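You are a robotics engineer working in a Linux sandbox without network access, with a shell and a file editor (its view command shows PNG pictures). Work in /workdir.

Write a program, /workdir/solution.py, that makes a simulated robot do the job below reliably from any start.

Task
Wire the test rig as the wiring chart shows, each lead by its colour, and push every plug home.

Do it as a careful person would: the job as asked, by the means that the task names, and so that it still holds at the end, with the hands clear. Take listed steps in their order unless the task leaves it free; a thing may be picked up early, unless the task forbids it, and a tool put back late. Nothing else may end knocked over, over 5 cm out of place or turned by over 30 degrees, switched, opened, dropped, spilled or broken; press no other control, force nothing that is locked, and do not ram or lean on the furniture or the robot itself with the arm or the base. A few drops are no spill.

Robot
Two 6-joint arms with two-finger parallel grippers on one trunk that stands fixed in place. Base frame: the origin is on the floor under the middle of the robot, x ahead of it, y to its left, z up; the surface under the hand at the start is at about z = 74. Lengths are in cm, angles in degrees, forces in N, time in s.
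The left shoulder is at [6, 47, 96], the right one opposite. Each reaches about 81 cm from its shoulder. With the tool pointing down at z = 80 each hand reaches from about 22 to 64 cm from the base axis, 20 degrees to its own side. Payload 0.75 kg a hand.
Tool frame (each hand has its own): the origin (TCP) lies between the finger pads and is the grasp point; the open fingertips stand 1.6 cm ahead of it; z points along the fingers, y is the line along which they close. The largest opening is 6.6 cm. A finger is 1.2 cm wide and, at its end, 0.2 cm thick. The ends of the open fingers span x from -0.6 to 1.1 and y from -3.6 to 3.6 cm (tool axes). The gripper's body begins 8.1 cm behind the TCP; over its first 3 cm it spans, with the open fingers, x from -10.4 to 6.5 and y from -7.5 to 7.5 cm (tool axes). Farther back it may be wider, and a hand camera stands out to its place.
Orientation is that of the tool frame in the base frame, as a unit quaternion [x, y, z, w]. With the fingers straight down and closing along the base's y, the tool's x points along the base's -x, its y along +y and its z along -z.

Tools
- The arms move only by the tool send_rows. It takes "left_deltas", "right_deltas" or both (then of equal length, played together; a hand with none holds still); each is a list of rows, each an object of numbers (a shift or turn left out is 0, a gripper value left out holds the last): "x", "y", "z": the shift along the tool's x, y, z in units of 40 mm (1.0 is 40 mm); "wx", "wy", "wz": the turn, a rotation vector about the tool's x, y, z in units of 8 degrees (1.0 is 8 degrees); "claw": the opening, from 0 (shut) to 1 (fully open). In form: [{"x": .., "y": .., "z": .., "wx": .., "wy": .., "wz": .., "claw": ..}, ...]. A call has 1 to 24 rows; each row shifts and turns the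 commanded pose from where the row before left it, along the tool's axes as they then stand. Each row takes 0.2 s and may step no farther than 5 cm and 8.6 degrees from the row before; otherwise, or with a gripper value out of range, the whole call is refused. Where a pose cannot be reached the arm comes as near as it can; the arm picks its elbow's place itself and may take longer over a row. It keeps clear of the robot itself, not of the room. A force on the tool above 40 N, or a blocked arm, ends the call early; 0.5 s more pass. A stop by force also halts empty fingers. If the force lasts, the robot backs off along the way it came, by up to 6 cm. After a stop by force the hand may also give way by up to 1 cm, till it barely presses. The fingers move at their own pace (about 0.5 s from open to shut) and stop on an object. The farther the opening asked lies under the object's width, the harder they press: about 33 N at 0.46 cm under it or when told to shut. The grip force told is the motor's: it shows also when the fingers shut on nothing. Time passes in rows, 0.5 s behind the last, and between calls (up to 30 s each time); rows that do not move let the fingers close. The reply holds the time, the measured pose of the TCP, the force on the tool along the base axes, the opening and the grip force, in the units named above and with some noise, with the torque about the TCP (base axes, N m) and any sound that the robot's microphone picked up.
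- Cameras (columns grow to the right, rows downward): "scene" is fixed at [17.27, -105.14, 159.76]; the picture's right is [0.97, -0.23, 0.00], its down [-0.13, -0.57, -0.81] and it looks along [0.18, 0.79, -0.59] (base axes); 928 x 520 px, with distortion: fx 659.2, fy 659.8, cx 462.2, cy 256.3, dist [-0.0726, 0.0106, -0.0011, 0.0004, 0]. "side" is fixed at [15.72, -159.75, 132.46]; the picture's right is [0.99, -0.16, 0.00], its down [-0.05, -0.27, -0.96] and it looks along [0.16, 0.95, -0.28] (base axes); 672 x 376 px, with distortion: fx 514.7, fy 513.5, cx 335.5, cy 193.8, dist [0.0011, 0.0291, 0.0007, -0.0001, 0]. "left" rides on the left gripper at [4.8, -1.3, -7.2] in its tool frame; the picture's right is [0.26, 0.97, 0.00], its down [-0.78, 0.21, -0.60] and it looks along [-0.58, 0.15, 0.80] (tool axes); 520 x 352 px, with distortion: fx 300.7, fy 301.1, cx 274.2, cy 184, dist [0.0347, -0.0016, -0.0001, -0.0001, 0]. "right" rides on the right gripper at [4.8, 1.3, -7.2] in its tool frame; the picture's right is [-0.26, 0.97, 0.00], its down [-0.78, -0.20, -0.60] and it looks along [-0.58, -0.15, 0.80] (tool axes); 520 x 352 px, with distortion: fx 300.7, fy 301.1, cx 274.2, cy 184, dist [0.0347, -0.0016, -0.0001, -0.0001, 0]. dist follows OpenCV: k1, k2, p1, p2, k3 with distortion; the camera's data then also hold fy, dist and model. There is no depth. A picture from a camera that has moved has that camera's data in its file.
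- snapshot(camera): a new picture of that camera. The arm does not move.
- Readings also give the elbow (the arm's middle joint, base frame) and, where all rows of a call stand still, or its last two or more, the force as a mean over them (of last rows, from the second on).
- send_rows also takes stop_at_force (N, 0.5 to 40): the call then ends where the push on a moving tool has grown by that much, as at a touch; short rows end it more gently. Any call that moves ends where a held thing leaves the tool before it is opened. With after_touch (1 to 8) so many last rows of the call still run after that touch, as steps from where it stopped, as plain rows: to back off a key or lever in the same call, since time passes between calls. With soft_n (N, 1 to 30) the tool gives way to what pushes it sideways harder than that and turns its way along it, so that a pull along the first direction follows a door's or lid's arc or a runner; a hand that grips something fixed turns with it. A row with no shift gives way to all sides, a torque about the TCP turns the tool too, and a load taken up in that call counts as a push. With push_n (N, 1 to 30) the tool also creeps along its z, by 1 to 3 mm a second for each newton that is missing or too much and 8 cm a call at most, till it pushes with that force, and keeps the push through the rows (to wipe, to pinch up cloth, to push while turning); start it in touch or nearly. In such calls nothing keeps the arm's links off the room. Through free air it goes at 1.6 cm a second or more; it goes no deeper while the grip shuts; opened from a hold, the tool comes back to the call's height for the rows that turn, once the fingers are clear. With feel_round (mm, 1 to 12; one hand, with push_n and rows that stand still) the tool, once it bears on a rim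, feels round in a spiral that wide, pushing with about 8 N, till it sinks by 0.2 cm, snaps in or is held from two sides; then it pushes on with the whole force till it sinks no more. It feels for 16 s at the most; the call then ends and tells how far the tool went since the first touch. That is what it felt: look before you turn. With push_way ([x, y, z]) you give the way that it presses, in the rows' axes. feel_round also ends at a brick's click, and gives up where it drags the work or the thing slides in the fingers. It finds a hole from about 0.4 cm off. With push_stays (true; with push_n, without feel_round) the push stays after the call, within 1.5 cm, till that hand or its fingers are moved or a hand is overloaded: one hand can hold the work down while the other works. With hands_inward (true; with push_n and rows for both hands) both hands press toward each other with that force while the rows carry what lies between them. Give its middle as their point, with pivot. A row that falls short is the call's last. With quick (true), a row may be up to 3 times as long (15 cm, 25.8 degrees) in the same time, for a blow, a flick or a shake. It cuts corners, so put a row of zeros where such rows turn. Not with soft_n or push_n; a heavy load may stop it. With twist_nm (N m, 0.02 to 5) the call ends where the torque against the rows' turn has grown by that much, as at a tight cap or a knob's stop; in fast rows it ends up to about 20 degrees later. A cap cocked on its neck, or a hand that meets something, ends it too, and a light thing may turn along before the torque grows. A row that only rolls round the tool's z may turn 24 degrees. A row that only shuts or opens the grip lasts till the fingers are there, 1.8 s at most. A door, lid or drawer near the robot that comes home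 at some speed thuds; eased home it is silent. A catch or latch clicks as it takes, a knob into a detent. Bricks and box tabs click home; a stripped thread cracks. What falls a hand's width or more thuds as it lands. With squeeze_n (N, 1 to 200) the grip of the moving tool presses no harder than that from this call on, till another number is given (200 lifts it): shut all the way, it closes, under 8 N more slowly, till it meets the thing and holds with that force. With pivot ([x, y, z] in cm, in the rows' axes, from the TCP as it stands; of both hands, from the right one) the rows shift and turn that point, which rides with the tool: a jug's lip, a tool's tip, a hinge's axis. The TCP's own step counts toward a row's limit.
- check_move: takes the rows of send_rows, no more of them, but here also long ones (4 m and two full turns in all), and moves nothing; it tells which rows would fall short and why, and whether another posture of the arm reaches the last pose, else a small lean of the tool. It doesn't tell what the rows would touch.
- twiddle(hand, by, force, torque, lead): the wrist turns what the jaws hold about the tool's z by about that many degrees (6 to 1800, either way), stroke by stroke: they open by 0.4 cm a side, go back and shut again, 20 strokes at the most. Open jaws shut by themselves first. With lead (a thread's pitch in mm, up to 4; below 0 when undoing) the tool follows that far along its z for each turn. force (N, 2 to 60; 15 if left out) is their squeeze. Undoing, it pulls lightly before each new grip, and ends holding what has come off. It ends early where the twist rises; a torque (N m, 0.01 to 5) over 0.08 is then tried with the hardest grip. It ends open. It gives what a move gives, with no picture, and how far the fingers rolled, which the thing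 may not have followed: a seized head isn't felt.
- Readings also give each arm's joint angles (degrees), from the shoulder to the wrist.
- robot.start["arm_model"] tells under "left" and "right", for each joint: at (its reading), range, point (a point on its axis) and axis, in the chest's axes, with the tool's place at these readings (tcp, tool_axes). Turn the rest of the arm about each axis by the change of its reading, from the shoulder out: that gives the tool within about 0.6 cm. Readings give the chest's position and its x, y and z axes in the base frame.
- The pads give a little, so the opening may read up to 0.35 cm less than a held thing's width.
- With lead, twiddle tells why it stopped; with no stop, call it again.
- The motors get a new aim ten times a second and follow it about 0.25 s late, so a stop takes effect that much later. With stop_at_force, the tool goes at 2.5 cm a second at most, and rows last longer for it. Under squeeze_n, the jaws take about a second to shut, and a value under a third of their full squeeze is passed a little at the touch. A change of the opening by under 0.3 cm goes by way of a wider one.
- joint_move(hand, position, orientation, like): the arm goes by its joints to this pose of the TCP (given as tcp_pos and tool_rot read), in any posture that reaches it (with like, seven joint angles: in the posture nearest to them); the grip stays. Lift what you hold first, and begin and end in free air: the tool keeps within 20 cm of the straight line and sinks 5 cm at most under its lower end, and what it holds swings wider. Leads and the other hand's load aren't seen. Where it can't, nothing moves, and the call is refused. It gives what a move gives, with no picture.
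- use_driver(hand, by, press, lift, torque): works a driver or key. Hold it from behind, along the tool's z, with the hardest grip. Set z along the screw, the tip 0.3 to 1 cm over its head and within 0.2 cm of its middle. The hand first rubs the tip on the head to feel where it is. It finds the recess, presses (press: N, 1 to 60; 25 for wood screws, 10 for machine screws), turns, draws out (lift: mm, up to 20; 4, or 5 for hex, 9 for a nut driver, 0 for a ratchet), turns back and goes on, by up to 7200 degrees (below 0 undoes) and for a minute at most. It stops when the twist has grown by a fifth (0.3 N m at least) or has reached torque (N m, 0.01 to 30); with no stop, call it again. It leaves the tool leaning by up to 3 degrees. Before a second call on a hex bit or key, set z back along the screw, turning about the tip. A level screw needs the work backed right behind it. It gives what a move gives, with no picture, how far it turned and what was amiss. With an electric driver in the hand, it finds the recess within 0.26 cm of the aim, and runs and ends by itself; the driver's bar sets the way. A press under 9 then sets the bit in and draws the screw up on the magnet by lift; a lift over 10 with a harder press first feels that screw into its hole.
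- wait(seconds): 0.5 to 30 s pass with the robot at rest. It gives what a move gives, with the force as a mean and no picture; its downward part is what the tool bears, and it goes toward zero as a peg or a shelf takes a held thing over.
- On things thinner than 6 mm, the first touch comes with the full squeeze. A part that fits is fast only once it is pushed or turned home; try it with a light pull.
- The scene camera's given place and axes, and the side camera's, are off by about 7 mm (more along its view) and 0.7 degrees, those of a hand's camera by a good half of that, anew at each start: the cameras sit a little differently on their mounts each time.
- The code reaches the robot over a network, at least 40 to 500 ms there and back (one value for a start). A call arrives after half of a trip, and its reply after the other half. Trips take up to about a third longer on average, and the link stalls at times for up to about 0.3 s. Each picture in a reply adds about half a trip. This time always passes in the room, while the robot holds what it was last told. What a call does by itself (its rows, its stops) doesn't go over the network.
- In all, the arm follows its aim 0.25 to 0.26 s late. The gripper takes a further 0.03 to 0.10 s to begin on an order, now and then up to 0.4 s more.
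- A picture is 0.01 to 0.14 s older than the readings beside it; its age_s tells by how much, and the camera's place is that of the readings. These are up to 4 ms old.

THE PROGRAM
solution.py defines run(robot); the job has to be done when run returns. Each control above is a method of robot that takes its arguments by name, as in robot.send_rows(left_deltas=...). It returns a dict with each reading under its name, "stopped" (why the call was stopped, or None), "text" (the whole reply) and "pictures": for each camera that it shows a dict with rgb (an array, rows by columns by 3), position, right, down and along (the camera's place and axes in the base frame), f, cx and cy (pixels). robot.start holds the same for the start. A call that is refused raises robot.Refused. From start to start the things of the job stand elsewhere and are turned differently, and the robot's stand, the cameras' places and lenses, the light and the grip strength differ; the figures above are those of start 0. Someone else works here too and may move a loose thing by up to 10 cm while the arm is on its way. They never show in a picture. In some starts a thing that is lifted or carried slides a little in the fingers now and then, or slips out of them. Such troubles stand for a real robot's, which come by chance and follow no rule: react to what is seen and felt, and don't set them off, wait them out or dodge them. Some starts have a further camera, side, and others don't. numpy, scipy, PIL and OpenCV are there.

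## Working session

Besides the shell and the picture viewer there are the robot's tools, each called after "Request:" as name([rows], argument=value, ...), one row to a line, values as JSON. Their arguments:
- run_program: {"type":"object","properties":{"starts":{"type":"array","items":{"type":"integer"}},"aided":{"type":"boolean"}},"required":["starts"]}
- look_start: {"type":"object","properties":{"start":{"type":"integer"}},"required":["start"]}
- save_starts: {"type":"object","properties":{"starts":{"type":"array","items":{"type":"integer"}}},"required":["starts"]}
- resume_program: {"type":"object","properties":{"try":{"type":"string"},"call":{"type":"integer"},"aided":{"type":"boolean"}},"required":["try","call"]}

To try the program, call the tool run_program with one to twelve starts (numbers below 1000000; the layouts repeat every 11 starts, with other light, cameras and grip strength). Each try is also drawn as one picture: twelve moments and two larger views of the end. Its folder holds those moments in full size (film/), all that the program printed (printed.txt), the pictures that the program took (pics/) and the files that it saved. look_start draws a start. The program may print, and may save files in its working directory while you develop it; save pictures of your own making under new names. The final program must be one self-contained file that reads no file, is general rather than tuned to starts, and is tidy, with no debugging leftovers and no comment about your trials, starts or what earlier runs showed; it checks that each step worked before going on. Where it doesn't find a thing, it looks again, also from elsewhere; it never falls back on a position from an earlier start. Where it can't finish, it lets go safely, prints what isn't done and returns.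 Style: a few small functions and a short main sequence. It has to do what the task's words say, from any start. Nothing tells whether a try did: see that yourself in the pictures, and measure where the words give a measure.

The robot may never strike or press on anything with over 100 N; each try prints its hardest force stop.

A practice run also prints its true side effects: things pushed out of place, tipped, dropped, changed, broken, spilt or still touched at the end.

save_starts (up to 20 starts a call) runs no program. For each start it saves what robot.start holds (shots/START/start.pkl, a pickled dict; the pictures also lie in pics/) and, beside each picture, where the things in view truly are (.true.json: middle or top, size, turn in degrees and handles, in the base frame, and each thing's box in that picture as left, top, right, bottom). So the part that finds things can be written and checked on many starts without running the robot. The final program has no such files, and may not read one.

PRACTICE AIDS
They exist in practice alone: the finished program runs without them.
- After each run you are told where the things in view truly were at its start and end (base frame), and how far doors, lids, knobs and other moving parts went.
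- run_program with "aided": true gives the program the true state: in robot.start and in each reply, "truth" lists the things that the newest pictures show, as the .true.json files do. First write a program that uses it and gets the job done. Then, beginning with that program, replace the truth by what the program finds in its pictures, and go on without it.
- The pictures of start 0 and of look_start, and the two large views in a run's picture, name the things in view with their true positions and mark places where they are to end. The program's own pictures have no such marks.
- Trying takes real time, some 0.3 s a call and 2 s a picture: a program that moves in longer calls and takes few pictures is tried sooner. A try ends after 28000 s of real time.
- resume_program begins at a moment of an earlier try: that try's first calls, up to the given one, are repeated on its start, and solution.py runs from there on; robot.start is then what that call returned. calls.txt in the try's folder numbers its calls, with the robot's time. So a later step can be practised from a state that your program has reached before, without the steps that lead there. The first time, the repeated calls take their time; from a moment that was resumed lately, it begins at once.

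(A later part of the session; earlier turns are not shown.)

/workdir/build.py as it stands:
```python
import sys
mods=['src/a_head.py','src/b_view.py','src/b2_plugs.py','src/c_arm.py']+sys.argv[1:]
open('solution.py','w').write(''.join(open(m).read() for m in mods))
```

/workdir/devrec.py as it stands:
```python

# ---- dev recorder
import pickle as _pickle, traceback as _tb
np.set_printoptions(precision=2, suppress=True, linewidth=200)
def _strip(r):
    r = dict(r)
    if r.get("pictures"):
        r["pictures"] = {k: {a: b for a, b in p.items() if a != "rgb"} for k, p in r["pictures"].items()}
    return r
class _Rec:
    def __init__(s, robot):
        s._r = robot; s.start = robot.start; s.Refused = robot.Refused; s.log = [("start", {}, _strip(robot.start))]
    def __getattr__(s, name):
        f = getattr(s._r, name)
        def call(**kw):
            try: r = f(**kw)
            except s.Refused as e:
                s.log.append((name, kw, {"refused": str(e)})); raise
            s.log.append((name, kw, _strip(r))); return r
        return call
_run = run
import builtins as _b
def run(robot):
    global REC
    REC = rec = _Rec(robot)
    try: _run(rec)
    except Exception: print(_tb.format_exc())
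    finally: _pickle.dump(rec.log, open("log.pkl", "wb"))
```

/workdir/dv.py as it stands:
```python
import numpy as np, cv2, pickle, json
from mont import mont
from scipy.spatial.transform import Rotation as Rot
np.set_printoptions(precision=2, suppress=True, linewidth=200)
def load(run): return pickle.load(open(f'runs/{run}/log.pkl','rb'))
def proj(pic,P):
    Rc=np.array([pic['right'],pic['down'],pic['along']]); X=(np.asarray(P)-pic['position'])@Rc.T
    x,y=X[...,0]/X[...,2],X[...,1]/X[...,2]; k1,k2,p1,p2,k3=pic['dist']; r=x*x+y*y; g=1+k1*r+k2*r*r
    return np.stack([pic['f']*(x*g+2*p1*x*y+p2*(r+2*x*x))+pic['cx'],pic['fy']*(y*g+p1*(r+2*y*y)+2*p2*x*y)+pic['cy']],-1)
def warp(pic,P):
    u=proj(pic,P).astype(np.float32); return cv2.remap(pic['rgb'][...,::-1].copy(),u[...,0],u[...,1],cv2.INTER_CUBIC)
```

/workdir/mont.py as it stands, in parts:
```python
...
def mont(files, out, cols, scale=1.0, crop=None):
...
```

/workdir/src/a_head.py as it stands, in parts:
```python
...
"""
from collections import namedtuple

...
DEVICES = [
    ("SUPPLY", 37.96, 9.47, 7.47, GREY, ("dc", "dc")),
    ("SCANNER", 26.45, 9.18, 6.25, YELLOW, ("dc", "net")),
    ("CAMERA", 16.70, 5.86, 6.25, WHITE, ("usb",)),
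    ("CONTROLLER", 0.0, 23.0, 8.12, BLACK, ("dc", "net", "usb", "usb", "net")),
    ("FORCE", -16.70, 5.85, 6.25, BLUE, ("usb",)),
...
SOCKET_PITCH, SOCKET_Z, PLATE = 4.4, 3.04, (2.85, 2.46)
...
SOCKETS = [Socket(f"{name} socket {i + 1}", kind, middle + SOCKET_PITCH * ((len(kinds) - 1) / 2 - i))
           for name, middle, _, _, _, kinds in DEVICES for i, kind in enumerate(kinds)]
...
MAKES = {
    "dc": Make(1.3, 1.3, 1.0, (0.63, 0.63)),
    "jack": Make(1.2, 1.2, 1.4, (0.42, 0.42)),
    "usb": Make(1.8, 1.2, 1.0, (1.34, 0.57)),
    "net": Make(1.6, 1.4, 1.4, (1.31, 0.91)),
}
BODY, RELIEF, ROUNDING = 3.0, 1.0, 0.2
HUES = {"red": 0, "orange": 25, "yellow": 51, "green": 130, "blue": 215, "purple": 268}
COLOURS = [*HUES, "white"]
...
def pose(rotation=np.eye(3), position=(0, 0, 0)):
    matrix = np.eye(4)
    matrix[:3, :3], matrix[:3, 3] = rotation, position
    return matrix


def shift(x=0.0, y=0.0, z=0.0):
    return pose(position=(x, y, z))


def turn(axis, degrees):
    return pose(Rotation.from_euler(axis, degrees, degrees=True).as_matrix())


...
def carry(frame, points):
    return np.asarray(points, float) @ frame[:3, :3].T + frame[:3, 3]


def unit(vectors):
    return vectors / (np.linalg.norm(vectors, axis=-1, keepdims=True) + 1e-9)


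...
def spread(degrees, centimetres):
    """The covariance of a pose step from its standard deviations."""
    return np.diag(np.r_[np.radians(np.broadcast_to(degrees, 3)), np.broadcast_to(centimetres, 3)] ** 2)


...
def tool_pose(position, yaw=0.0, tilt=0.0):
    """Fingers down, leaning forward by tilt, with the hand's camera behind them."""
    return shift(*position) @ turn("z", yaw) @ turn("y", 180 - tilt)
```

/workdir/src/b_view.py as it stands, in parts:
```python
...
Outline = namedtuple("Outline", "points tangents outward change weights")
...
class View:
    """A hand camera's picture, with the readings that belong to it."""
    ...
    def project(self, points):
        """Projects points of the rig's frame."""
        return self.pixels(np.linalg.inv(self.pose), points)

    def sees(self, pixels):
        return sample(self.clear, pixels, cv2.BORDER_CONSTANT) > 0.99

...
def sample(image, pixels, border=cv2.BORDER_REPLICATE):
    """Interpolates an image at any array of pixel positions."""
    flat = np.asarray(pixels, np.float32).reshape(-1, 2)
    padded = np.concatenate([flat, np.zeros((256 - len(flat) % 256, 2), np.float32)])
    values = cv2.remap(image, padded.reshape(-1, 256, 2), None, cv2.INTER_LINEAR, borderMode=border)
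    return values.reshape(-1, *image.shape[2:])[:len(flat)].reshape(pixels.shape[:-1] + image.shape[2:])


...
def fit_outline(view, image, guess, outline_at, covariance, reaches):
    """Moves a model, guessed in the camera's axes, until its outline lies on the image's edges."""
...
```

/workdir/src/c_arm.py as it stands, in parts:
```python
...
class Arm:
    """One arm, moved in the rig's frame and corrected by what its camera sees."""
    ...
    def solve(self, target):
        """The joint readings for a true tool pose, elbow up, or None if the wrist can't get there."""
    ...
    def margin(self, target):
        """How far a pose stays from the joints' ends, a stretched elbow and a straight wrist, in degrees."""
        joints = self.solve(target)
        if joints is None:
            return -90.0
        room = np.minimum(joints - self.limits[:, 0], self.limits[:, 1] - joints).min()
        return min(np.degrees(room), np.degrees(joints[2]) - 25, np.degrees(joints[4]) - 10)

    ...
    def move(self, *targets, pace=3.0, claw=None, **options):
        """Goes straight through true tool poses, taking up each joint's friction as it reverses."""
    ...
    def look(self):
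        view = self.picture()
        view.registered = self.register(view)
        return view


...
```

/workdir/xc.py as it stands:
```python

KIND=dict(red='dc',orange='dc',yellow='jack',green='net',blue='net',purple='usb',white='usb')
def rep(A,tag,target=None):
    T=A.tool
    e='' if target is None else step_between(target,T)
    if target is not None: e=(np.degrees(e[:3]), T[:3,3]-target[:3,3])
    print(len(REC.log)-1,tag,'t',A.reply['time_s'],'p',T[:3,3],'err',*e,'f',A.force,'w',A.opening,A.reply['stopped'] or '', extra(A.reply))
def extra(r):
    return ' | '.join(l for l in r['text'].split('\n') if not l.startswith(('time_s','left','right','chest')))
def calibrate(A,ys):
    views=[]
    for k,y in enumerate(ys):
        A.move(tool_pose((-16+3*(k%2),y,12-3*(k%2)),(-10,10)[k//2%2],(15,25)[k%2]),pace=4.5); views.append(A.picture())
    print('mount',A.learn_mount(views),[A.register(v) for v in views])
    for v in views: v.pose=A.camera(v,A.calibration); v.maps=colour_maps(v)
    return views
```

View /workdir/v/a.png

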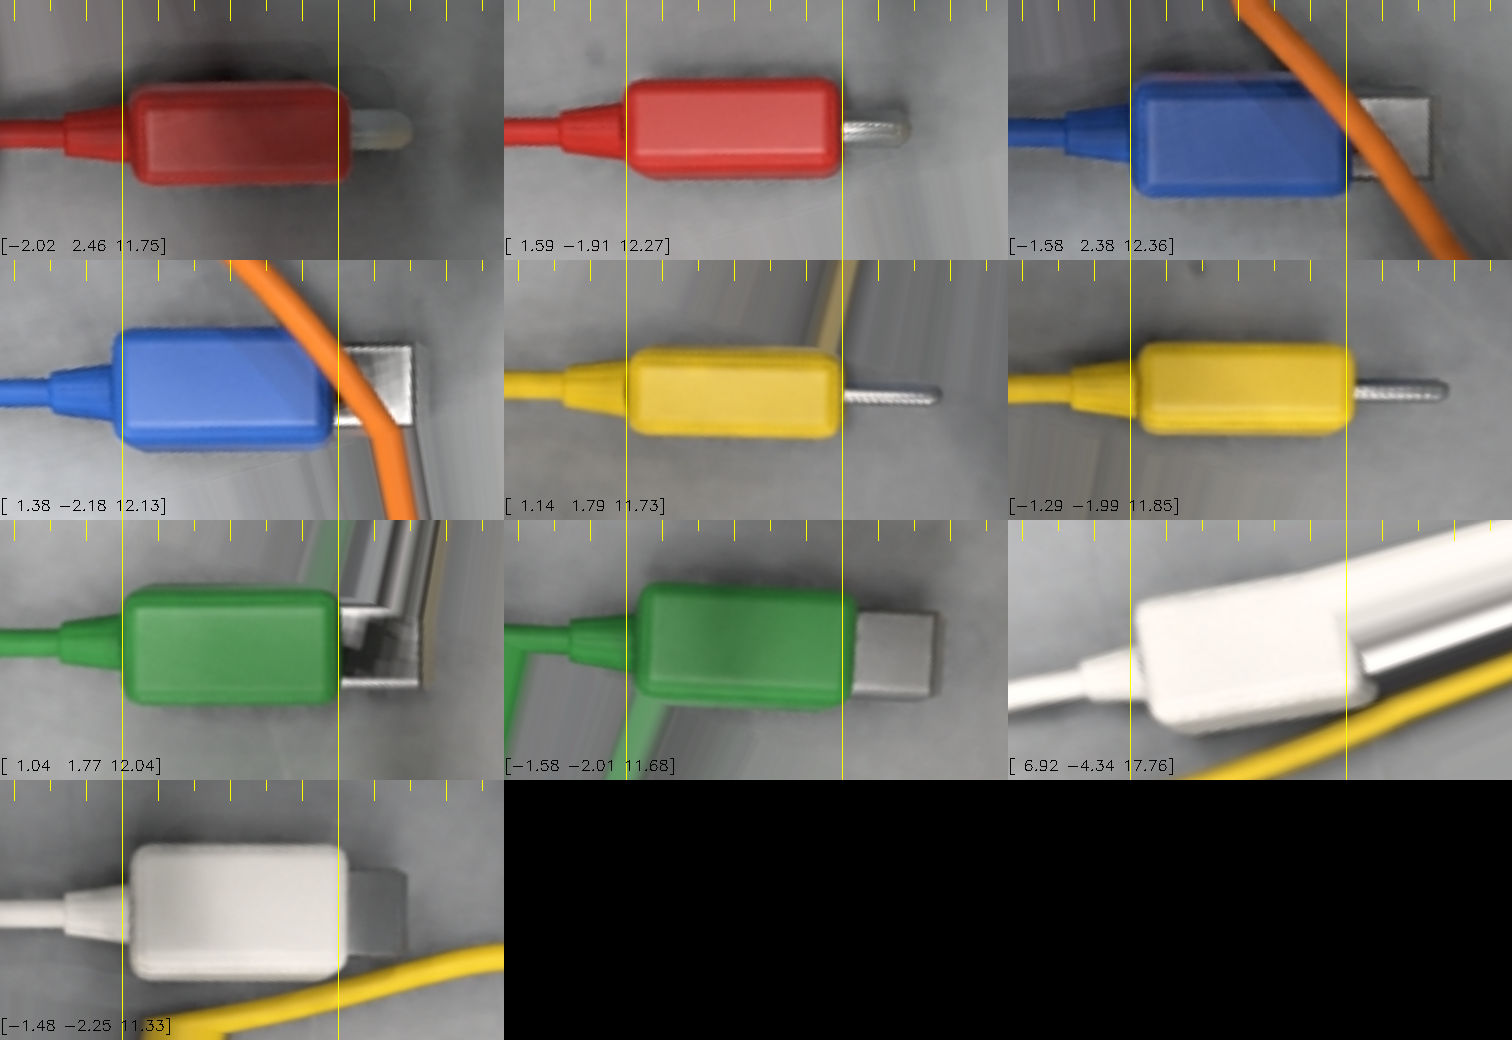

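```bash
cd /workdir && sed -i 's/BODY, RELIEF, ROUNDING = 3.0, 1.0, 0.2/BODY, RELIEF, ROUNDING = 2.8, 1.0, 0.22/' src/a_head.py && cat > x5.py <<'EOF'
import pickle
def run(robot):
    L,R=Arm(robot,'left'),Arm(robot,'right'); out=[]
    R.move(tool_pose((-24,-38,24)),pace=4.5)
    for A,ys in ((L,[15,22,30,37]),(R,[-12,-18,-28,-37])):
        views=calibrate(A,ys)
        for y,yaw,tilt,x,z in ((14,-8,55,-14,22),(6,-20,55,-16,24),(10,0,40,-12,18),(3,0,50,-14,20)):
            T=tool_pose((x,y*A.sign,z),yaw*A.sign,tilt); print(A.margin(T))
            if A.solve(T) is None: continue
            A.move(T,pace=4); v=A.look(); out.append((A.side,v.picture,v.pose,v.clear.astype(np.uint8)))
        A.move(tool_pose((-24,38*A.sign,24)),pace=4.5)
    pickle.dump(out,open('chart.pkl','wb'))
EOF
python build.py xc.py x5.py devrec.py
```

```text
(no output)
```

Request:
run_program(starts=[3])

```text
start 3: the program ran to its end; ended at 58 s after 35 calls; force stops 0; side effects: none; picture: runs/009_start3/film.png
truly, at the start (base frame, cm): red lead middle [34.0, 35.4, 74.4]; red plug middle [42.3, 44.9, 74.6], turned -59.0 degrees; red plug middle [45.6, 39.7, 74.6], turned -58.0 degrees; orange lead middle [33.7, 14.4, 74.3]; orange plug middle [44.4, 17.5, 74.6], turned -70.0 degrees; orange plug middle [46.5, 11.7, 74.6], turned -70.0 degrees; blue lead middle [29.1, 31.9, 74.4]; blue plug middle [41.9, 33.2, 74.7], turned -97.0 degrees; blue plug middle [40.7, 27.0, 74.7], turned -99.0 degrees; white lead middle [35.6, -5.9, 74.3]; white plug middle [47.4, -1.8, 74.6], turned -86.0 degrees; white plug middle [47.9, -8.0, 74.6], turned -86.0 degrees; purple lead middle [27.2, 9.1, 74.3]; purple plug middle [39.8, 8.7, 74.6], turned -106.0 degrees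; purple plug middle [38.0, 2.7, 74.6], turned -106.0 degrees; green lead middle [34.8, -21.3, 74.3]
truly, at the end (base frame, cm): red lead middle [34.0, 35.4, 74.4]; red plug middle [42.3, 44.9, 74.6], turned -59.0 degrees; red plug middle [45.6, 39.7, 74.6], turned -58.0 degrees; orange lead middle [33.7, 14.4, 74.3]; orange plug middle [44.4, 17.5, 74.6], turned -70.0 degrees; orange plug middle [46.5, 11.7, 74.6], turned -70.0 degrees; blue lead middle [29.1, 31.9, 74.4]; blue plug middle [41.9, 33.2, 74.7], turned -97.0 degrees; blue plug middle [40.7, 27.0, 74.7], turned -99.0 degrees; white lead middle [35.6, -5.9, 74.3]; white plug middle [47.4, -1.8, 74.6], turned -86.0 degrees; white plug middle [47.9, -8.0, 74.6], turned -86.0 degrees; purple lead middle [27.2, 9.1, 74.3]; purple plug middle [39.8, 8.7, 74.6], turned -106.0 degrees; purple plug middle [38.0, 2.7, 74.6], turned -106.0 degrees; green lead middle [34.8, -21.3, 74.3]
mount True [True, True, True, True]
30.273864371165317
26.94101767673522
32.86809098071191
43.24847671195241
mount True [True, True, True, True]
39.9555742820207
36.05832504320932
40.08560829258807
29.71881055048212
```

```bash
cd /workdir && cat runs/009_start3/printed.txt; python -c "
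import pickle; from mont import mont
mont([p['rgb'][::-1,::-1,::-1].copy() for s,p,_,_ in pickle.load(open('runs/009_start3/chart.pkl','rb'))],'v/a.png',3)"
```

```text
mount True [True, True, True, True]
30.273864371165317
26.94101767673522
32.86809098071191
43.24847671195241
mount True [True, True, True, True]
39.9555742820207
36.05832504320932
40.08560829258807
29.71881055048212
```

View /workdir/v/a.png

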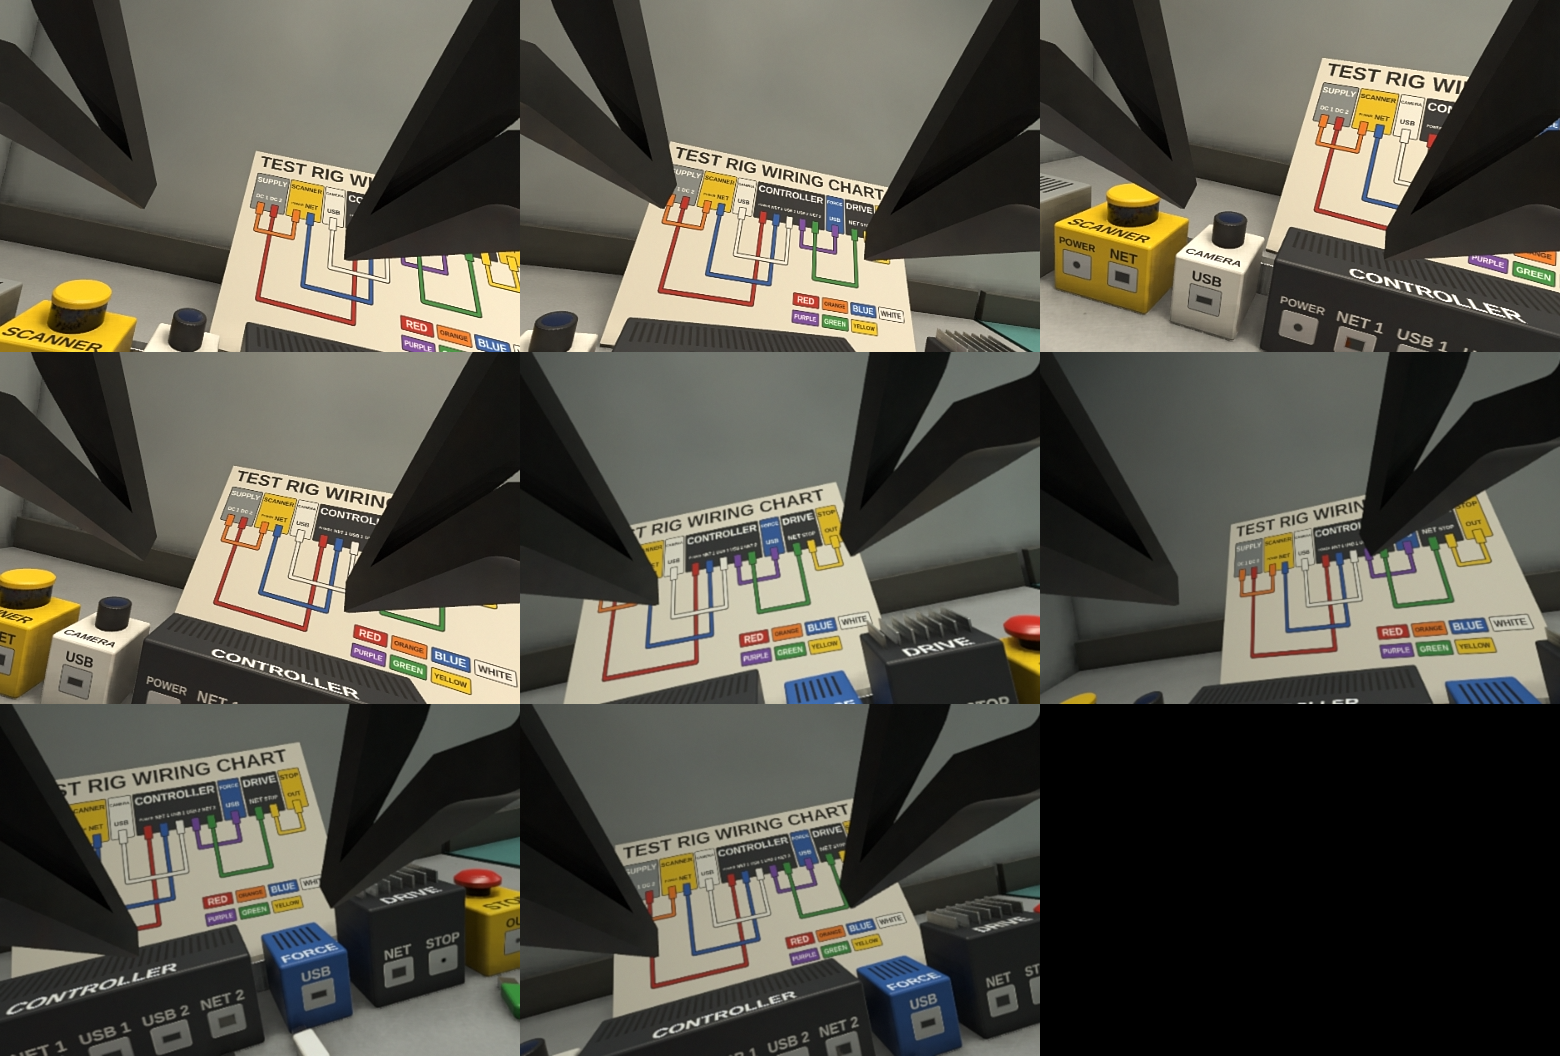

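```bash
cd /workdir && cat > t_ch.py <<'EOF'
from t_plug import *
import pickle
from scipy.optimize import minimize
vs=[]
for s,p,P,cl in pickle.load(open('runs/009_start3/chart.pkl','rb')):
    v=View(p,None,6.6); v.pose=P; v.clear=cl.astype(np.float32); vs.append(v)
def rect(v,F,res=8,ur=(18,-18),wr=(28,6)):
    u,w=np.meshgrid(np.arange(*ur,-1/res),np.arange(*wr,-1/res)); px=v.project(carry(F,np.dstack([0*u,u,w])))
    return sample(v.rgb,px),v.sees(px)
def fr(x): return shift(x[0],0,0)@turn('z',x[2])@turn('y',x[1])
def cost(x):
    R=[rect(v,fr(x),4,(13,-13),(24,12)) for v in vs]; c=0
    for a in range(8):
        for b in range(a):
            m=R[a][1]&R[b][1]
            if m.sum()>500: c-=np.corrcoef(R[a][0][m].mean(1),R[b][0][m].mean(1))[0,1]
    return c
b=min(([x,l,0] for x in np.arange(4,16) for l in range(0,40,5)),key=cost); r=minimize(cost,b,method='Nelder-Mead',options=dict(initial_simplex=np.array(b)+np.r_[np.zeros((1,3)),np.diag([.5,3,2])])); print(b,r.x,r.fun)
R=[rect(v,fr(r.x),40) for v in vs]
im=(sum(a*m[...,None]/np.median(a[m]) for a,m in R)/(sum(m for a,m in R)[...,None]+1e-3)*170).clip(0,255).astype(np.uint8)[...,::-1].copy()
for u in range(-17,18): cv2.line(im,((18-u)*40,0),((18-u)*40,25),(0,0,255)); cv2.putText(im,str(u),((18-u)*40-8,40),0,.45,(0,0,255))
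for w in range(7,28): cv2.line(im,(0,(28-w)*40),(25,(28-w)*40),(0,0,255)); cv2.putText(im,str(w),(28,(28-w)*40+4),0,.45,(0,0,255))
cv2.imwrite('v/a.png',im)
EOF
python t_ch.py
```

```text
[np.int64(13), 30, 0] [13.1  29.92 -4.93] -26.83205511214363
```

View /workdir/v/a.png

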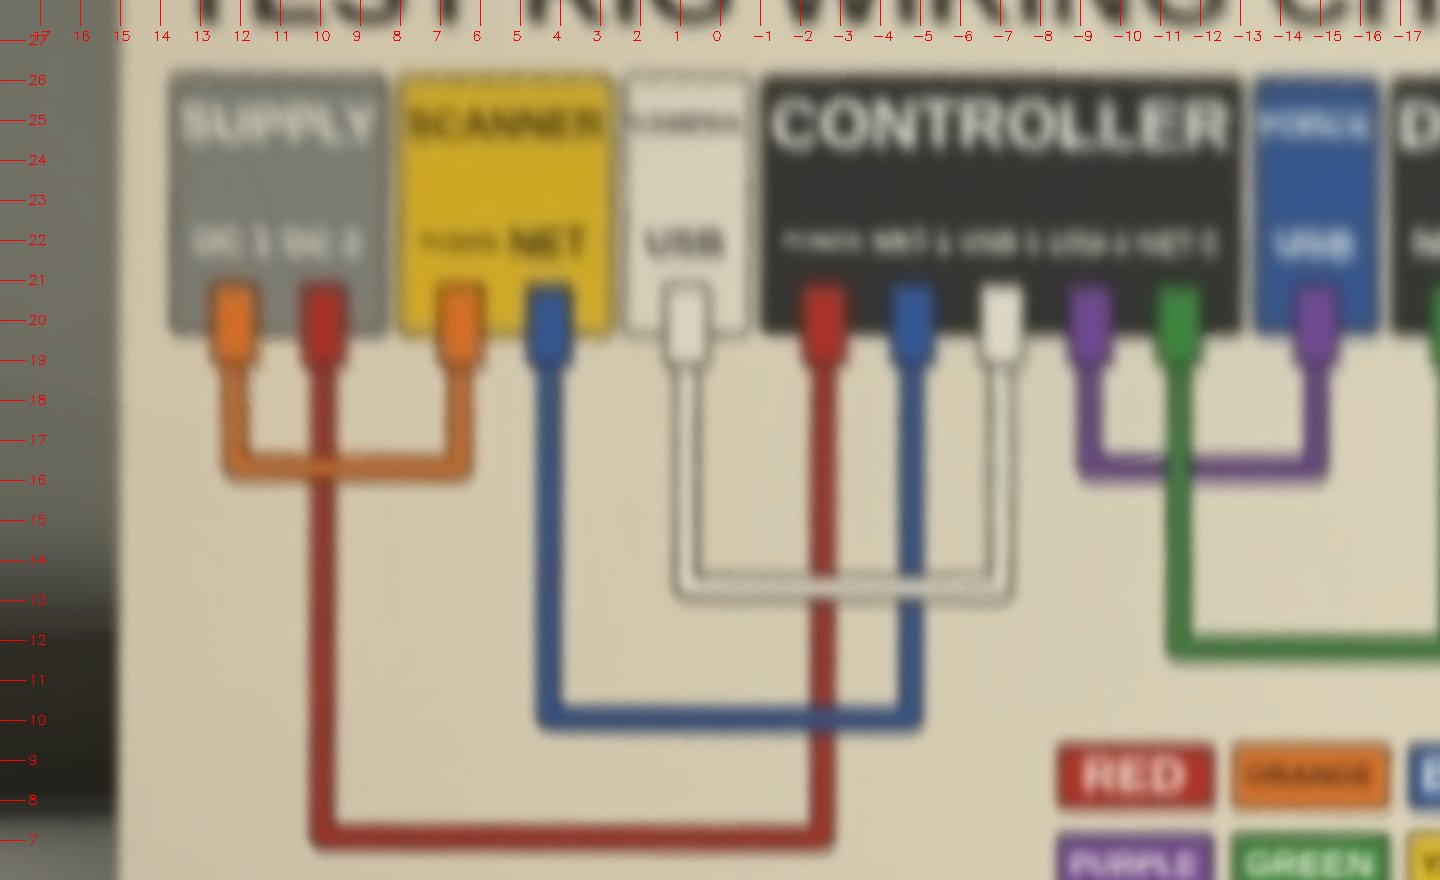

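```bash
cd /workdir && git init -q 2>/dev/null; printf 'runs\nshots\nv\npics\nstart0\n*.pkl\n__pycache__\n' > .gitignore; git add -A >/dev/null 2>&1; git commit -qm wip 2>&1 | tail -1
cat > src/b2_plugs.py <<'EOF'

# ---------------------------------------------------------------- colours

def table_points(view):
    """Where each pixel's ray meets the table, roughly; rays that miss it give far points."""
    rows, columns = np.indices(view.clear.shape)
    lens = view.picture
    rays = np.dstack([(columns - lens["cx"]) / lens["f"], (rows - lens["cy"]) / lens["f"], np.ones(rows.shape)])
    rays = rays @ view.pose[:3, :3].T
    return view.pose[:3, 3] - rays * view.pose[2, 3] / np.minimum(rays[..., 2:], -1e-3)


def hue_maps(balanced):
    """How much each pixel of a white-balanced image looks like each hue (0 to 1), and how vivid it is."""
    hue = cv2.cvtColor(balanced.astype(np.float32), cv2.COLOR_RGB2HSV)[..., 0]
    vivid = np.ptp(balanced, axis=2) / (balanced.max(2) + 0.15)
    maps = {}
    for colour, centre in HUES.items():
        off = abs((hue - centre + 180) % 360 - 180)
        width = 13 if centre < 90 else 26
        maps[colour] = np.clip(vivid / 0.5, 0, 1) * np.clip((width - off) / 5 + 0.5, 0, 1)
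    return maps, vivid


def colour_maps(view):
    """For each lead's colour, how much each pixel looks like it (0 to 1)."""
    floor = table_points(view)
    rgb, grey = view.rgb, view.rgb.mean(2)
    plain = (floor[..., 0] < -0.5) & (floor[..., 0] > -32) & (view.clear > 0)
    plain &= (np.ptp(rgb, axis=2) < 0.3 * grey) & (grey > 60)
    table = np.median(rgb[plain], axis=0) if plain.sum() > 500 else np.full(3, 150.0)
    maps, vivid = hue_maps(rgb / table)
    small = cv2.resize(np.where(plain, grey, table.mean()).astype(np.uint8), None, fx=0.25, fy=0.25)
    around = cv2.resize(cv2.medianBlur(small, 25), grey.shape[::-1]).astype(np.float32)
    bright = np.clip((grey - around) / np.minimum(0.3 * around, 0.8 * (256 - around)), 0, 1)
    maps["white"] = bright * np.clip((0.25 - vivid) / 0.08, 0, 1)
    return {colour: values.astype(np.float32) for colour, values in maps.items()}


# ---------------------------------------------------------------- the chart

CHART_PITCH, CHART_RIM, CHART_GAP, CHART_BLOCK, CHART_SCALE = 2.23, 0.5, 0.2, 6.55, 4


def chart_pattern():
    """A picture of the chart's row of devices, and the column of each socket's plug symbol in it."""
    card, strips, columns = (215, 210, 200), [], []
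    for *_, colour, kinds in DEVICES:
        strips.append(np.tile(card, (round(100 * CHART_GAP), 1)))
        left = sum(map(len, strips)) / 100 + CHART_RIM
        columns += [left + CHART_PITCH * (i + 0.5) for i in range(len(kinds))]
        strips.append(np.tile(colour, (round(100 * (CHART_PITCH * len(kinds) + 2 * CHART_RIM)), 1)))
    row = np.concatenate(strips + [np.tile(card, (100, 1))]).astype(np.float32)
    pattern = np.tile(row, (round(CHART_SCALE * CHART_BLOCK) + 4, 1, 1))
    pattern[:2] = pattern[-2:] = card
    size = round(CHART_SCALE * len(row) / 100), len(pattern)
    return cv2.resize(pattern, size, interpolation=cv2.INTER_AREA), np.array(columns)


def find_chart(view):
    """The frame of the chart's row of devices: at its upper left corner, with y to the left and z up."""
    pattern, _ = chart_pattern()
    left, up = np.meshgrid(np.arange(38, -38, -1 / CHART_SCALE), np.arange(33, 13, -1 / CHART_SCALE))
    plane = np.dstack([0 * left, left, up])
    image = np.where(view.clear[..., None] > 0, view.rgb, view.rgb.mean((0, 1)))
    best = (0.45, None)
    for distance in np.arange(7, 20):
        for yaw in np.arange(-16, 17, 2):
            card = shift(distance) @ turn("z", yaw) @ turn("y", 30)
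            scores = cv2.matchTemplate(sample(image, view.project(carry(card, plane))), pattern, cv2.TM_CCOEFF_NORMED)
            if scores.max() > best[0]:
                corner = plane[np.unravel_index(scores.argmax(), scores.shape)]
                best = scores.max(), card @ shift(*corner + np.array([0, 0.5, -1.5]) / CHART_SCALE)
    return best[1]


def symbol_colours(view):
    """The colour of each socket's plug symbol on the chart, or None where this view doesn't show it."""
    chart = find_chart(view)
    if chart is None:
        return [None] * len(SOCKETS)
    columns = chart_pattern()[1]
    symbols = view.project(carry(chart, [[(0, -column, dz - CHART_BLOCK) for dz in (-0.4, 0, 0.4)] for column in columns]))
    paper = view.project(carry(chart, [(0, -column - 1.1, -CHART_BLOCK - 1.6) for column in columns]))
    if not view.sees(paper).any():
        return [None] * len(SOCKETS)
    balanced = sample(view.rgb, symbols) / np.median(sample(view.rgb, paper[view.sees(paper)]), axis=0)
    maps, vivid = hue_maps(balanced)
    maps["white"] = (vivid < 0.2) & (balanced.mean(2) > 0.7)
    scores = np.array([maps[colour].mean(1) for colour in COLOURS]).T
    return [COLOURS[row.argmax()] if row.max() > 0.5 and seen.all() else None
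            for row, seen in zip(scores, view.sees(symbols))]


# ---------------------------------------------------------------- the plugs

Plug = namedtuple("Plug", "colour kind pose quality view")


def body_corners(kind, inset=0.0):
    make = MAKES[kind]
    half = np.array([BODY, make.width, make.height]) / 2 - inset
    return half * (np.indices((2, 2, 2)).reshape(3, 8).T * 2 - 1)


def seated(socket, gap=0.0, above=0.0):
    """The pose of a plug that is home in a socket, or so far before and above that."""
    return shift(-BODY / 2 - gap, socket.y, SOCKET_Z + above)


def behind_body(points, eye, kind):
    """Whether a plug's body hides these points, both given in its frame."""
    sight = points[:, None] + np.linspace(0, 4, 17)[:, None] * unit(eye - points)[:, None]
    return (abs(sight) < body_corners(kind).max(0) + 0.08).all(2).any(1)


def plug_outline(frame, kind):
    """The silhouette of a plug's rounded body and its strain relief, for a pose in the camera's axes."""
    eye = np.linalg.inv(frame)[:3, 3]
    corners = body_corners(kind, ROUNDING)
    in_camera = carry(frame, corners)
    flat = (in_camera[:, :2] / in_camera[:, 2:]).astype(np.float32)
    hull = corners[cv2.convexHull(flat * 100, returnPoints=False)[:, 0]]
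    rows = []
    for start, end in zip(hull, np.roll(hull, -1, 0)):
        out = unit(np.cross(end - start, start - eye))
        out *= np.sign(out @ start)
        count = int(np.linalg.norm(end - start) / 0.2) + 1
        rows += [(point + ROUNDING * out, end - start, out) for point in np.linspace(start, end, count)]
    rows = np.array(rows)
    tail = np.c_[-BODY / 2 - np.linspace(0.2, 2.0, 8), np.zeros((8, 2))]
    from_tail = np.linalg.norm(np.cross(tail - eye, unit(rows[:, :1] - eye)), axis=2).min(1)
    out = unit(np.cross((1, 0, 0), eye))
    relief = np.array([((-BODY / 2 - back, 0, 0) + way * out * (0.42 - 0.15 * back), (1, 0, 0), way * out)
                       for back in np.linspace(0.45, 0.9, 3) * RELIEF for way in (1, -1)])
    against_body = behind_body(relief[:, 0], eye, kind) | behind_body(relief[:, 0], 2 * relief[:, 0] - eye, kind)
    rows = np.concatenate([rows[from_tail > 0.5], relief[~against_body]])
    return Outline(*rows.transpose(1, 0, 2), -np.ones((len(rows), 1)), np.ones(len(rows)))


class Tint:
    """A view as it shows one lead's colour; what other leads cover counts as hidden."""

    def __init__(self, view, colour, kind):
        self.view, self.colour, self.kind = copy(view), colour, kind
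        others = np.max([values for other, values in view.maps.items() if other not in (colour, "white")], axis=0)
        self.likeness = view.maps[colour]
        self.view.clear = view.clear * (others < 0.7)
        self.edges = 100 * (np.log(view.rgb.mean(2) + 20) * 2 if colour == "white" else self.likeness)

    def share(self, pixels):
        """How much of the colour these pixels show, along their last axis; hidden ones count as doubtful."""
        seen = self.view.sees(pixels)
        return ((sample(self.likeness, pixels) * seen).sum(-1) + 0.25) / (seen.sum(-1) + 0.5)

    def fit(self, guess, covariance, reach):
        """Refines a plug's pose in the camera's axes."""
        return fit_outline(self.view, self.edges, guess, lambda frame: plug_outline(frame, self.kind), covariance,
                           (reach, reach * 0.6, 3, 2))

    def filled(self, frame):
        """How well the colour fills the body of a plug, given in the camera's axes."""
        return self.share(self.view.pixels(frame, plug_probes(self.kind)[0]))

    def trailing(self, frame):
        """How well the colour goes on behind a plug, given in the camera's axes."""
        tail = np.array([(-BODY / 2 - back, side, 0) for back in np.linspace(0.3, 1.9, 9) for side in (-0.1, 0.1)])
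        return self.share(self.view.pixels(frame, tail[~behind_body(tail, np.linalg.inv(frame)[:3, 3], self.kind)]))


def plug_probes(kind):
    """Points on a plug's body, on its tail and around it."""
    make = MAKES[kind]
    side, top = make.width / 2, make.height / 2
    body = [(x, y, top - 0.1) for x in np.linspace(-1.15, 1.15, 6) for y in np.linspace(-1, 1, 3) * (side - 0.22)]
    tail = [(-BODY / 2 - back, 0, 0) for back in (0.5, 0.8, 1.1, 1.5)]
    around = [(x, y, 0) for x in np.linspace(-1.4, 1.4, 4) for y in (-side - 0.7, side + 0.7)]
    around += [(x, y, top) for x in (1.8, 2.3) for y in (-0.4, 0.4)]
    return np.array(body), np.array(tail), np.array(around)


def guess_plug(tint, spot):
    """The lying pose near a spot that best explains a colour, and how well it does."""
    offsets = np.linspace(-1.2, 1.2, 9)
    yaw, x, y = (grid.ravel() for grid in np.meshgrid(np.arange(0, 360, 10), offsets + spot[0], offsets + spot[1]))
    turns = Rotation.from_euler("z", yaw[:, None], degrees=True).as_matrix()
    places = np.c_[x, y, np.full(len(x), MAKES[tint.kind].height / 2)]
    pixels = [tint.view.project(probes @ turns.transpose(0, 2, 1) + places[:, None]) for probes in plug_probes(tint.kind)]
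    body, tail, around = map(tint.share, pixels)
    score = body + 0.3 * tail - 0.8 * around + 0.3 * (tint.view.sees(pixels[0]).mean(1) - 1)
    return pose(turns[score.argmax()], places[score.argmax()]), score.max()


def thick_spots(tint):
    """Places on the table where a colour is wider than a cable."""
    view, cell = tint.view, 0.125
    eye = view.pose[:3, 3]
    radius = min(1.8 * eye[2], 40)
    x, y = np.meshgrid(np.arange(eye[0] - radius / 2, min(eye[0] + radius, 0), cell),
                       np.arange(eye[1] - radius, eye[1] + radius, cell))
    grid = np.dstack([x, y, np.full(x.shape, 0.65)])
    shown = sample(tint.likeness * view.clear, view.project(grid), cv2.BORDER_CONSTANT) > 0.5
    shown &= np.hypot(x - eye[0], y - eye[1]) < radius
    mask = cv2.morphologyEx(shown.astype(np.uint8), cv2.MORPH_CLOSE, np.ones((3, 3), np.uint8))
    depth = cv2.distanceTransform(np.pad(mask, 1), cv2.DIST_L2, 5)[1:-1, 1:-1] * cell
    depth, spots = cv2.GaussianBlur(depth, (0, 0), 1.0), []
    while depth.max() > 0.38 and len(spots) < 8:
        spots.append(grid[np.unravel_index(depth.argmax(), depth.shape)])
        depth[np.hypot(x - spots[-1][0], y - spots[-1][1]) < 1.4] = 0
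    return spots


def lying_plug(tint, guess):
    """Fits a plug that lies about here, and turns it round if its cable leaves by the other end."""
    view = tint.view
    reach = max(4, 130 / np.linalg.norm(guess[:3, 3] - view.pose[:3, 3]))
    fit = tint.fit(np.linalg.solve(view.pose, guess), spread((3, 2, 10), (0.5, 0.5, 0.06)), reach)
    ends = fit.pose, fit.pose @ turn("z", 180)
    trailing = [tint.trailing(end) for end in ends]
    if trailing[1] > trailing[0]:
        fit = tint.fit(ends[1], spread((3, 2, 5), (0.3, 0.3, 0.06)), 4)
    shown = view.sees(view.pixels(fit.pose, plug_outline(fit.pose, tint.kind).points)).mean()
    quality = fit.share * tint.filled(fit.pose) * min(shown / 0.7, 1) * min(0.5 + np.ptp(trailing), 1)
    return Plug(tint.colour, tint.kind, view.pose @ fit.pose, quality, view)


def distance(first, second):
    return np.linalg.norm(first[:3, 3] - second[:3, 3])


def find_plugs(view, colour, kind):
    """The plugs of one colour that lie on the table in this view, the clearest first."""
    if view.pose[0, 3] > -1:
        return []
    tint, guesses, plugs = Tint(view, colour, kind), [], []
    for guess, score in sorted((guess_plug(tint, spot) for spot in thick_spots(tint)), key=lambda each: -each[1]):
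        if score > 0.5 and guess[0, 3] < -0.6 and all(distance(guess, other) > 0.8 for other in guesses):
            guesses.append(guess)
    for plug in sorted((lying_plug(tint, guess) for guess in guesses), key=lambda each: -each.quality):
        if plug.quality > 0.35 and all(distance(plug.pose, other.pose) > 1.3 for other in plugs):
            plugs.append(plug)
    return plugs

EOF
sed -i 's/^from collections import namedtuple/from collections import Counter, namedtuple\nfrom copy import copy/' src/a_head.py
time python t_plug.py; cat > t_chart.py <<'EOF'
from t_plug import *
import pickle
for s,p,P,cl in pickle.load(open('runs/009_start3/chart.pkl','rb')):
    v=View(p,None,6.6); v.pose=P; v.clear=cl.astype(np.float32); t=time.time(); print(symbol_colours(v),time.time()-t)
EOF
python t_chart.py
```

```text
bash: line 57: git: command not found
0 red 8 [-7.26 34.87  1.41  0.98] sd [0.05 0.04 0.85] | 7 [-7.39 41.07  1.62  0.96] sd [0.06 0.04 0.91] | 1 [  -8.92   40.75 -163.7     0.39] sd [0. 0. 0.] | 1 [ -8.9   34.91 178.91   0.36] sd [0. 0. 0.]
0 orange 8 [ -8.74  10.12 -10.53   0.9 ] sd [0.06 0.05 0.72] | 11 [ -7.66  16.24 -11.11   0.9 ] sd [0.06 0.06 0.8 ]
0 blue 2 [-19.24  24.06  22.97   0.95] sd [0.   0.03 0.06] | 5 [-16.76  18.41  23.04   0.86] sd [0.04 0.03 0.31]
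0 purple 11 [ -3.78   4.74 -19.49   0.82] sd [0.04 0.04 1.66] | 14 [ -5.98  -1.03 -19.81   0.73] sd [ 0.31  0.12 47.11]
0 white 11 [ -8.84  -6.76 -10.56   0.7 ] sd [0.08 0.07 2.13] | 14 [ -9.99 -12.88  -9.79   0.83] sd [ 0.17  0.1  47.65]
0 yellow 11 [ -5.51 -21.24 -27.77   0.89] sd [0.05 0.12 0.84] | 7 [ -2.67 -15.74 -27.77   0.86] sd [0.05 0.07 1.18] | 1 [ -7.28 -20.73 167.97   0.49] sd [0. 0. 0.]
0 green 6 [ -6.8  -36.58  -3.08   0.6 ] sd [0.05 0.03 0.78] | 1 [ -6.92 -42.85  -1.9    0.57] sd [0. 0. 0.]
1 orange 8 [-5.35 17.72 -9.07  0.93] sd [0.05 0.04 0.48] | 10 [-6.31 11.61 -8.76  0.93] sd [0.42 0.15 4.82] | 1 [  -7.29   17.48 -162.22    0.4 ] sd [0. 0. 0.]
1 blue 6 [-13.41  13.14   1.91   0.86] sd [0.04 0.05 1.2 ] | 6 [-13.77  19.37   2.88   0.83] sd [0.06 0.02 0.87]
1 purple 14 [-9.28 -1.36 16.81  0.69] sd [0.08 0.03 1.85] | 11 [-11.22   4.47  17.16   0.74] sd [0.03 0.03 1.39]
1 white 16 [ -8.37  -8.51 -18.97   0.8 ] sd [0.08 0.06 1.66] | 14 [-11.19 -14.13 -16.26   0.8 ] sd [ 0.07  0.06 45.53] | 1 [ -9.96  17.83 158.67   0.39] sd [0. 0. 0.]
1 red 7 [-9.95 34.29  6.83  0.96] sd [0.09 0.04 2.61] | 4 [-10.55  40.49   6.34   0.95] sd [0.04 0.04 0.76]
1 yellow 9 [-10.54 -27.37  25.4    0.91] sd [0.07 0.03 1.04] | 6 [-13.18 -21.75  24.74   0.91] sd [0.05 0.02 1.13]
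1 green 2 [ -8.36 -37.34  -0.96   0.83] sd [0.03 0.   0.71] | 1 [ -8.3  -43.57  -0.84   0.61] sd [0. 0. 0.]
unreg 2 right [ 64.4  69.1  19.8 -30.1  85.1  77. ] 0.029
unreg 2 right [ 60.6  52.1  51.6 -27.4  69.7  77.9] 0.032
2 orange 8 [-11.5   11.48   5.4    0.94] sd [ 0.51  0.13 52.67] | 10 [-12.08  17.65   5.55   0.89] sd [0.29 0.06 0.64]
2 blue 7 [ -3.09  26.2  -10.8    0.94] sd [0.05 0.06 0.87] | 6 [ -2.25  32.36 -12.7    0.94] sd [0.43 0.13 2.86]
2 purple 13 [-2.72 -0.6   4.57  0.79] sd [0.1  0.06 1.95] | 10 [-3.29  5.58  5.56  0.85] sd [0.06 0.04 1.2 ]
2 white 11 [ -4.64 -13.18   3.19   0.83] sd [0.06 0.08 1.27] | 13 [-4.96 -6.97  3.61  0.83] sd [0.07 0.09 5.04]
2 yellow 10 [ -6.84 -25.23  30.41   0.87] sd [0.13 0.13 1.15] | 14 [ -9.64 -19.67  30.84   0.91] sd [0.09 0.17 8.54]
2 red 6 [-6.77 38.34 10.47  0.98] sd [0.04 0.05 0.7 ] | 3 [-5.3  43.7   8.82  0.97] sd [0.04 0.04 0.74]
2 green 6 [-13.27 -32.51  -9.43   0.56] sd [0.03 0.03 1.55] | 2 [-14.86 -41.25 -14.16   0.58] sd [0.01 0.06 0.74]
7 orange 6 [-9.9  10.74 31.14  0.91] sd [0.04 0.11 1.2 ] | 4 [-11.97  16.17  30.97   0.83] sd [0.01 0.08 0.65]
7 blue 8 [-3.93 29.4   5.74  0.94] sd [0.03 0.09 2.23] | 8 [-3.42 23.18  5.2   0.92] sd [ 0.45  0.05 60.89]
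7 purple 12 [-3.15 -1.72 -2.72  0.83] sd [0.05 0.06 1.15] | 11 [-3.22  4.23  2.36  0.8 ] sd [0.05 0.05 1.76]
7 yellow 14 [ -5.82 -19.85 -26.86   0.95] sd [0.04 0.08 0.99] | 6 [ -9.3  -25.14 -19.81   0.91] sd [0.03 0.05 0.24] | 1 [ -7.07 -18.89 141.3    0.38] sd [0. 0. 0.]
7 white 8 [-10.39 -14.15  17.06   0.71] sd [0.07 0.05 1.89] | 3 [-12.09  -8.19  15.11   0.82] sd [0.01 0.03 1.1 ]
7 red 5 [ -4.45  35.51 -18.67   0.92] sd [0.04 0.08 1.18] | 3 [ -2.34  41.39 -17.82   0.89] sd [0.01 0.04 0.76] | 1 [  -6.21   35.48 -170.59    0.41] sd [0. 0. 0.] | 1 [  -4.43   41.39 -172.52    0.36] sd [0. 0. 0.]
7 green 6 [ -3.01 -37.     7.37   0.84] sd [0.02 0.03 0.48] | 4 [ -2.16 -43.12   7.25   0.61] sd [0.02 0.03 0.55]
unreg 9 right [ 61.4  67.1  13.3 -14.4  93.9  65.5] 0.111
9 red 6 [-11.13  38.78  26.68   0.95] sd [0.02 0.04 0.47] | 8 [-8.34 33.23 25.35  0.94] sd [0.05 0.05 1.37] | 1 [  -9.88   32.18 -140.23    0.41] sd [0. 0. 0.]
9 blue 8 [-8.58 25.63  9.04  0.91] sd [0.03 0.03 1.7 ] | 9 [-7.66 19.5   7.89  0.89] sd [0.03 0.04 1.81] | 1 [  -9.53   18.64 -147.94    0.4 ] sd [0. 0. 0.]
9 purple 11 [ -2.44   3.45 -14.74   0.83] sd [0.05 0.07 1.34] | 13 [ -4.05  -2.53 -14.35   0.8 ] sd [0.05 0.08 2.2 ]
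9 orange 12 [-11.19   1.75 -10.31   0.89] sd [0.13 0.09 0.81] | 10 [-10.15   7.84 -10.25   0.85] sd [0.12 0.08 1.95]
9 white 14 [-11.56 -11.52  20.31   0.83] sd [0.06 0.09 1.15] | 12 [-13.32  -5.64  20.14   0.62] sd [0.05 0.08 1.08]
9 yellow 6 [ -6.43 -28.02 -36.53   0.9 ] sd [0.04 0.03 0.81] | 8 [ -3.07 -22.85 -33.63   0.8 ] sd [0.12 0.07 1.91] | 2 [ -4.5  -22.09 157.06   0.53] sd [0.02 0.01 1.53] | 1 [ -7.98 -26.51 131.29   0.48] sd [0. 0. 0.] | 1 [  0.21  29.8  124.35   0.36] sd [0. 0. 0.]
9 green 4 [-14.74 -31.33  22.07   0.56] sd [0.03 0.08 7.56] | 2 [-12.34 -36.93  23.45   0.56] sd [0.06 0.14 2.33]
['orange', 'red', 'orange', 'blue', 'white', None, None, None, None, None, None, None, 'white', None] 1.414337158203125
[None, 'red', 'orange', 'blue', 'white', 'red', 'blue', 'white', 'purple', 'green', 'purple', 'green', None, None] 1.2696194648742676
['orange', 'red', 'orange', 'blue', 'white', None, None, None, None, None, None, None, None, None] 1.467918872833252
['orange', 'red', 'orange', 'blue', 'white', 'red', 'blue', 'white', None, None, None, None, None, None] 1.318483829498291
[None, None, None, None, 'white', 'red', 'blue', 'white', 'purple', 'green', 'purple', 'green', 'yellow', 'yellow'] 1.2315754890441895
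['orange', 'red', 'orange', 'blue', 'white', 'red', 'blue', 'white', None, None, 'purple', 'green', 'yellow', 'yellow'] 1.2501492500305176
[None, None, None, None, 'white', 'red', 'blue', 'white', 'purple', 'green', 'purple', 'green', 'yellow', 'yellow'] 1.5954761505126953
[None, 'red', 'orange', 'blue', 'white', 'red', 'blue', 'white', 'purple', 'green', 'purple', 'green', None, None] 1.785003423690796
real	1m31.744s
user	1m31.012s
sys	0m1.617s
```

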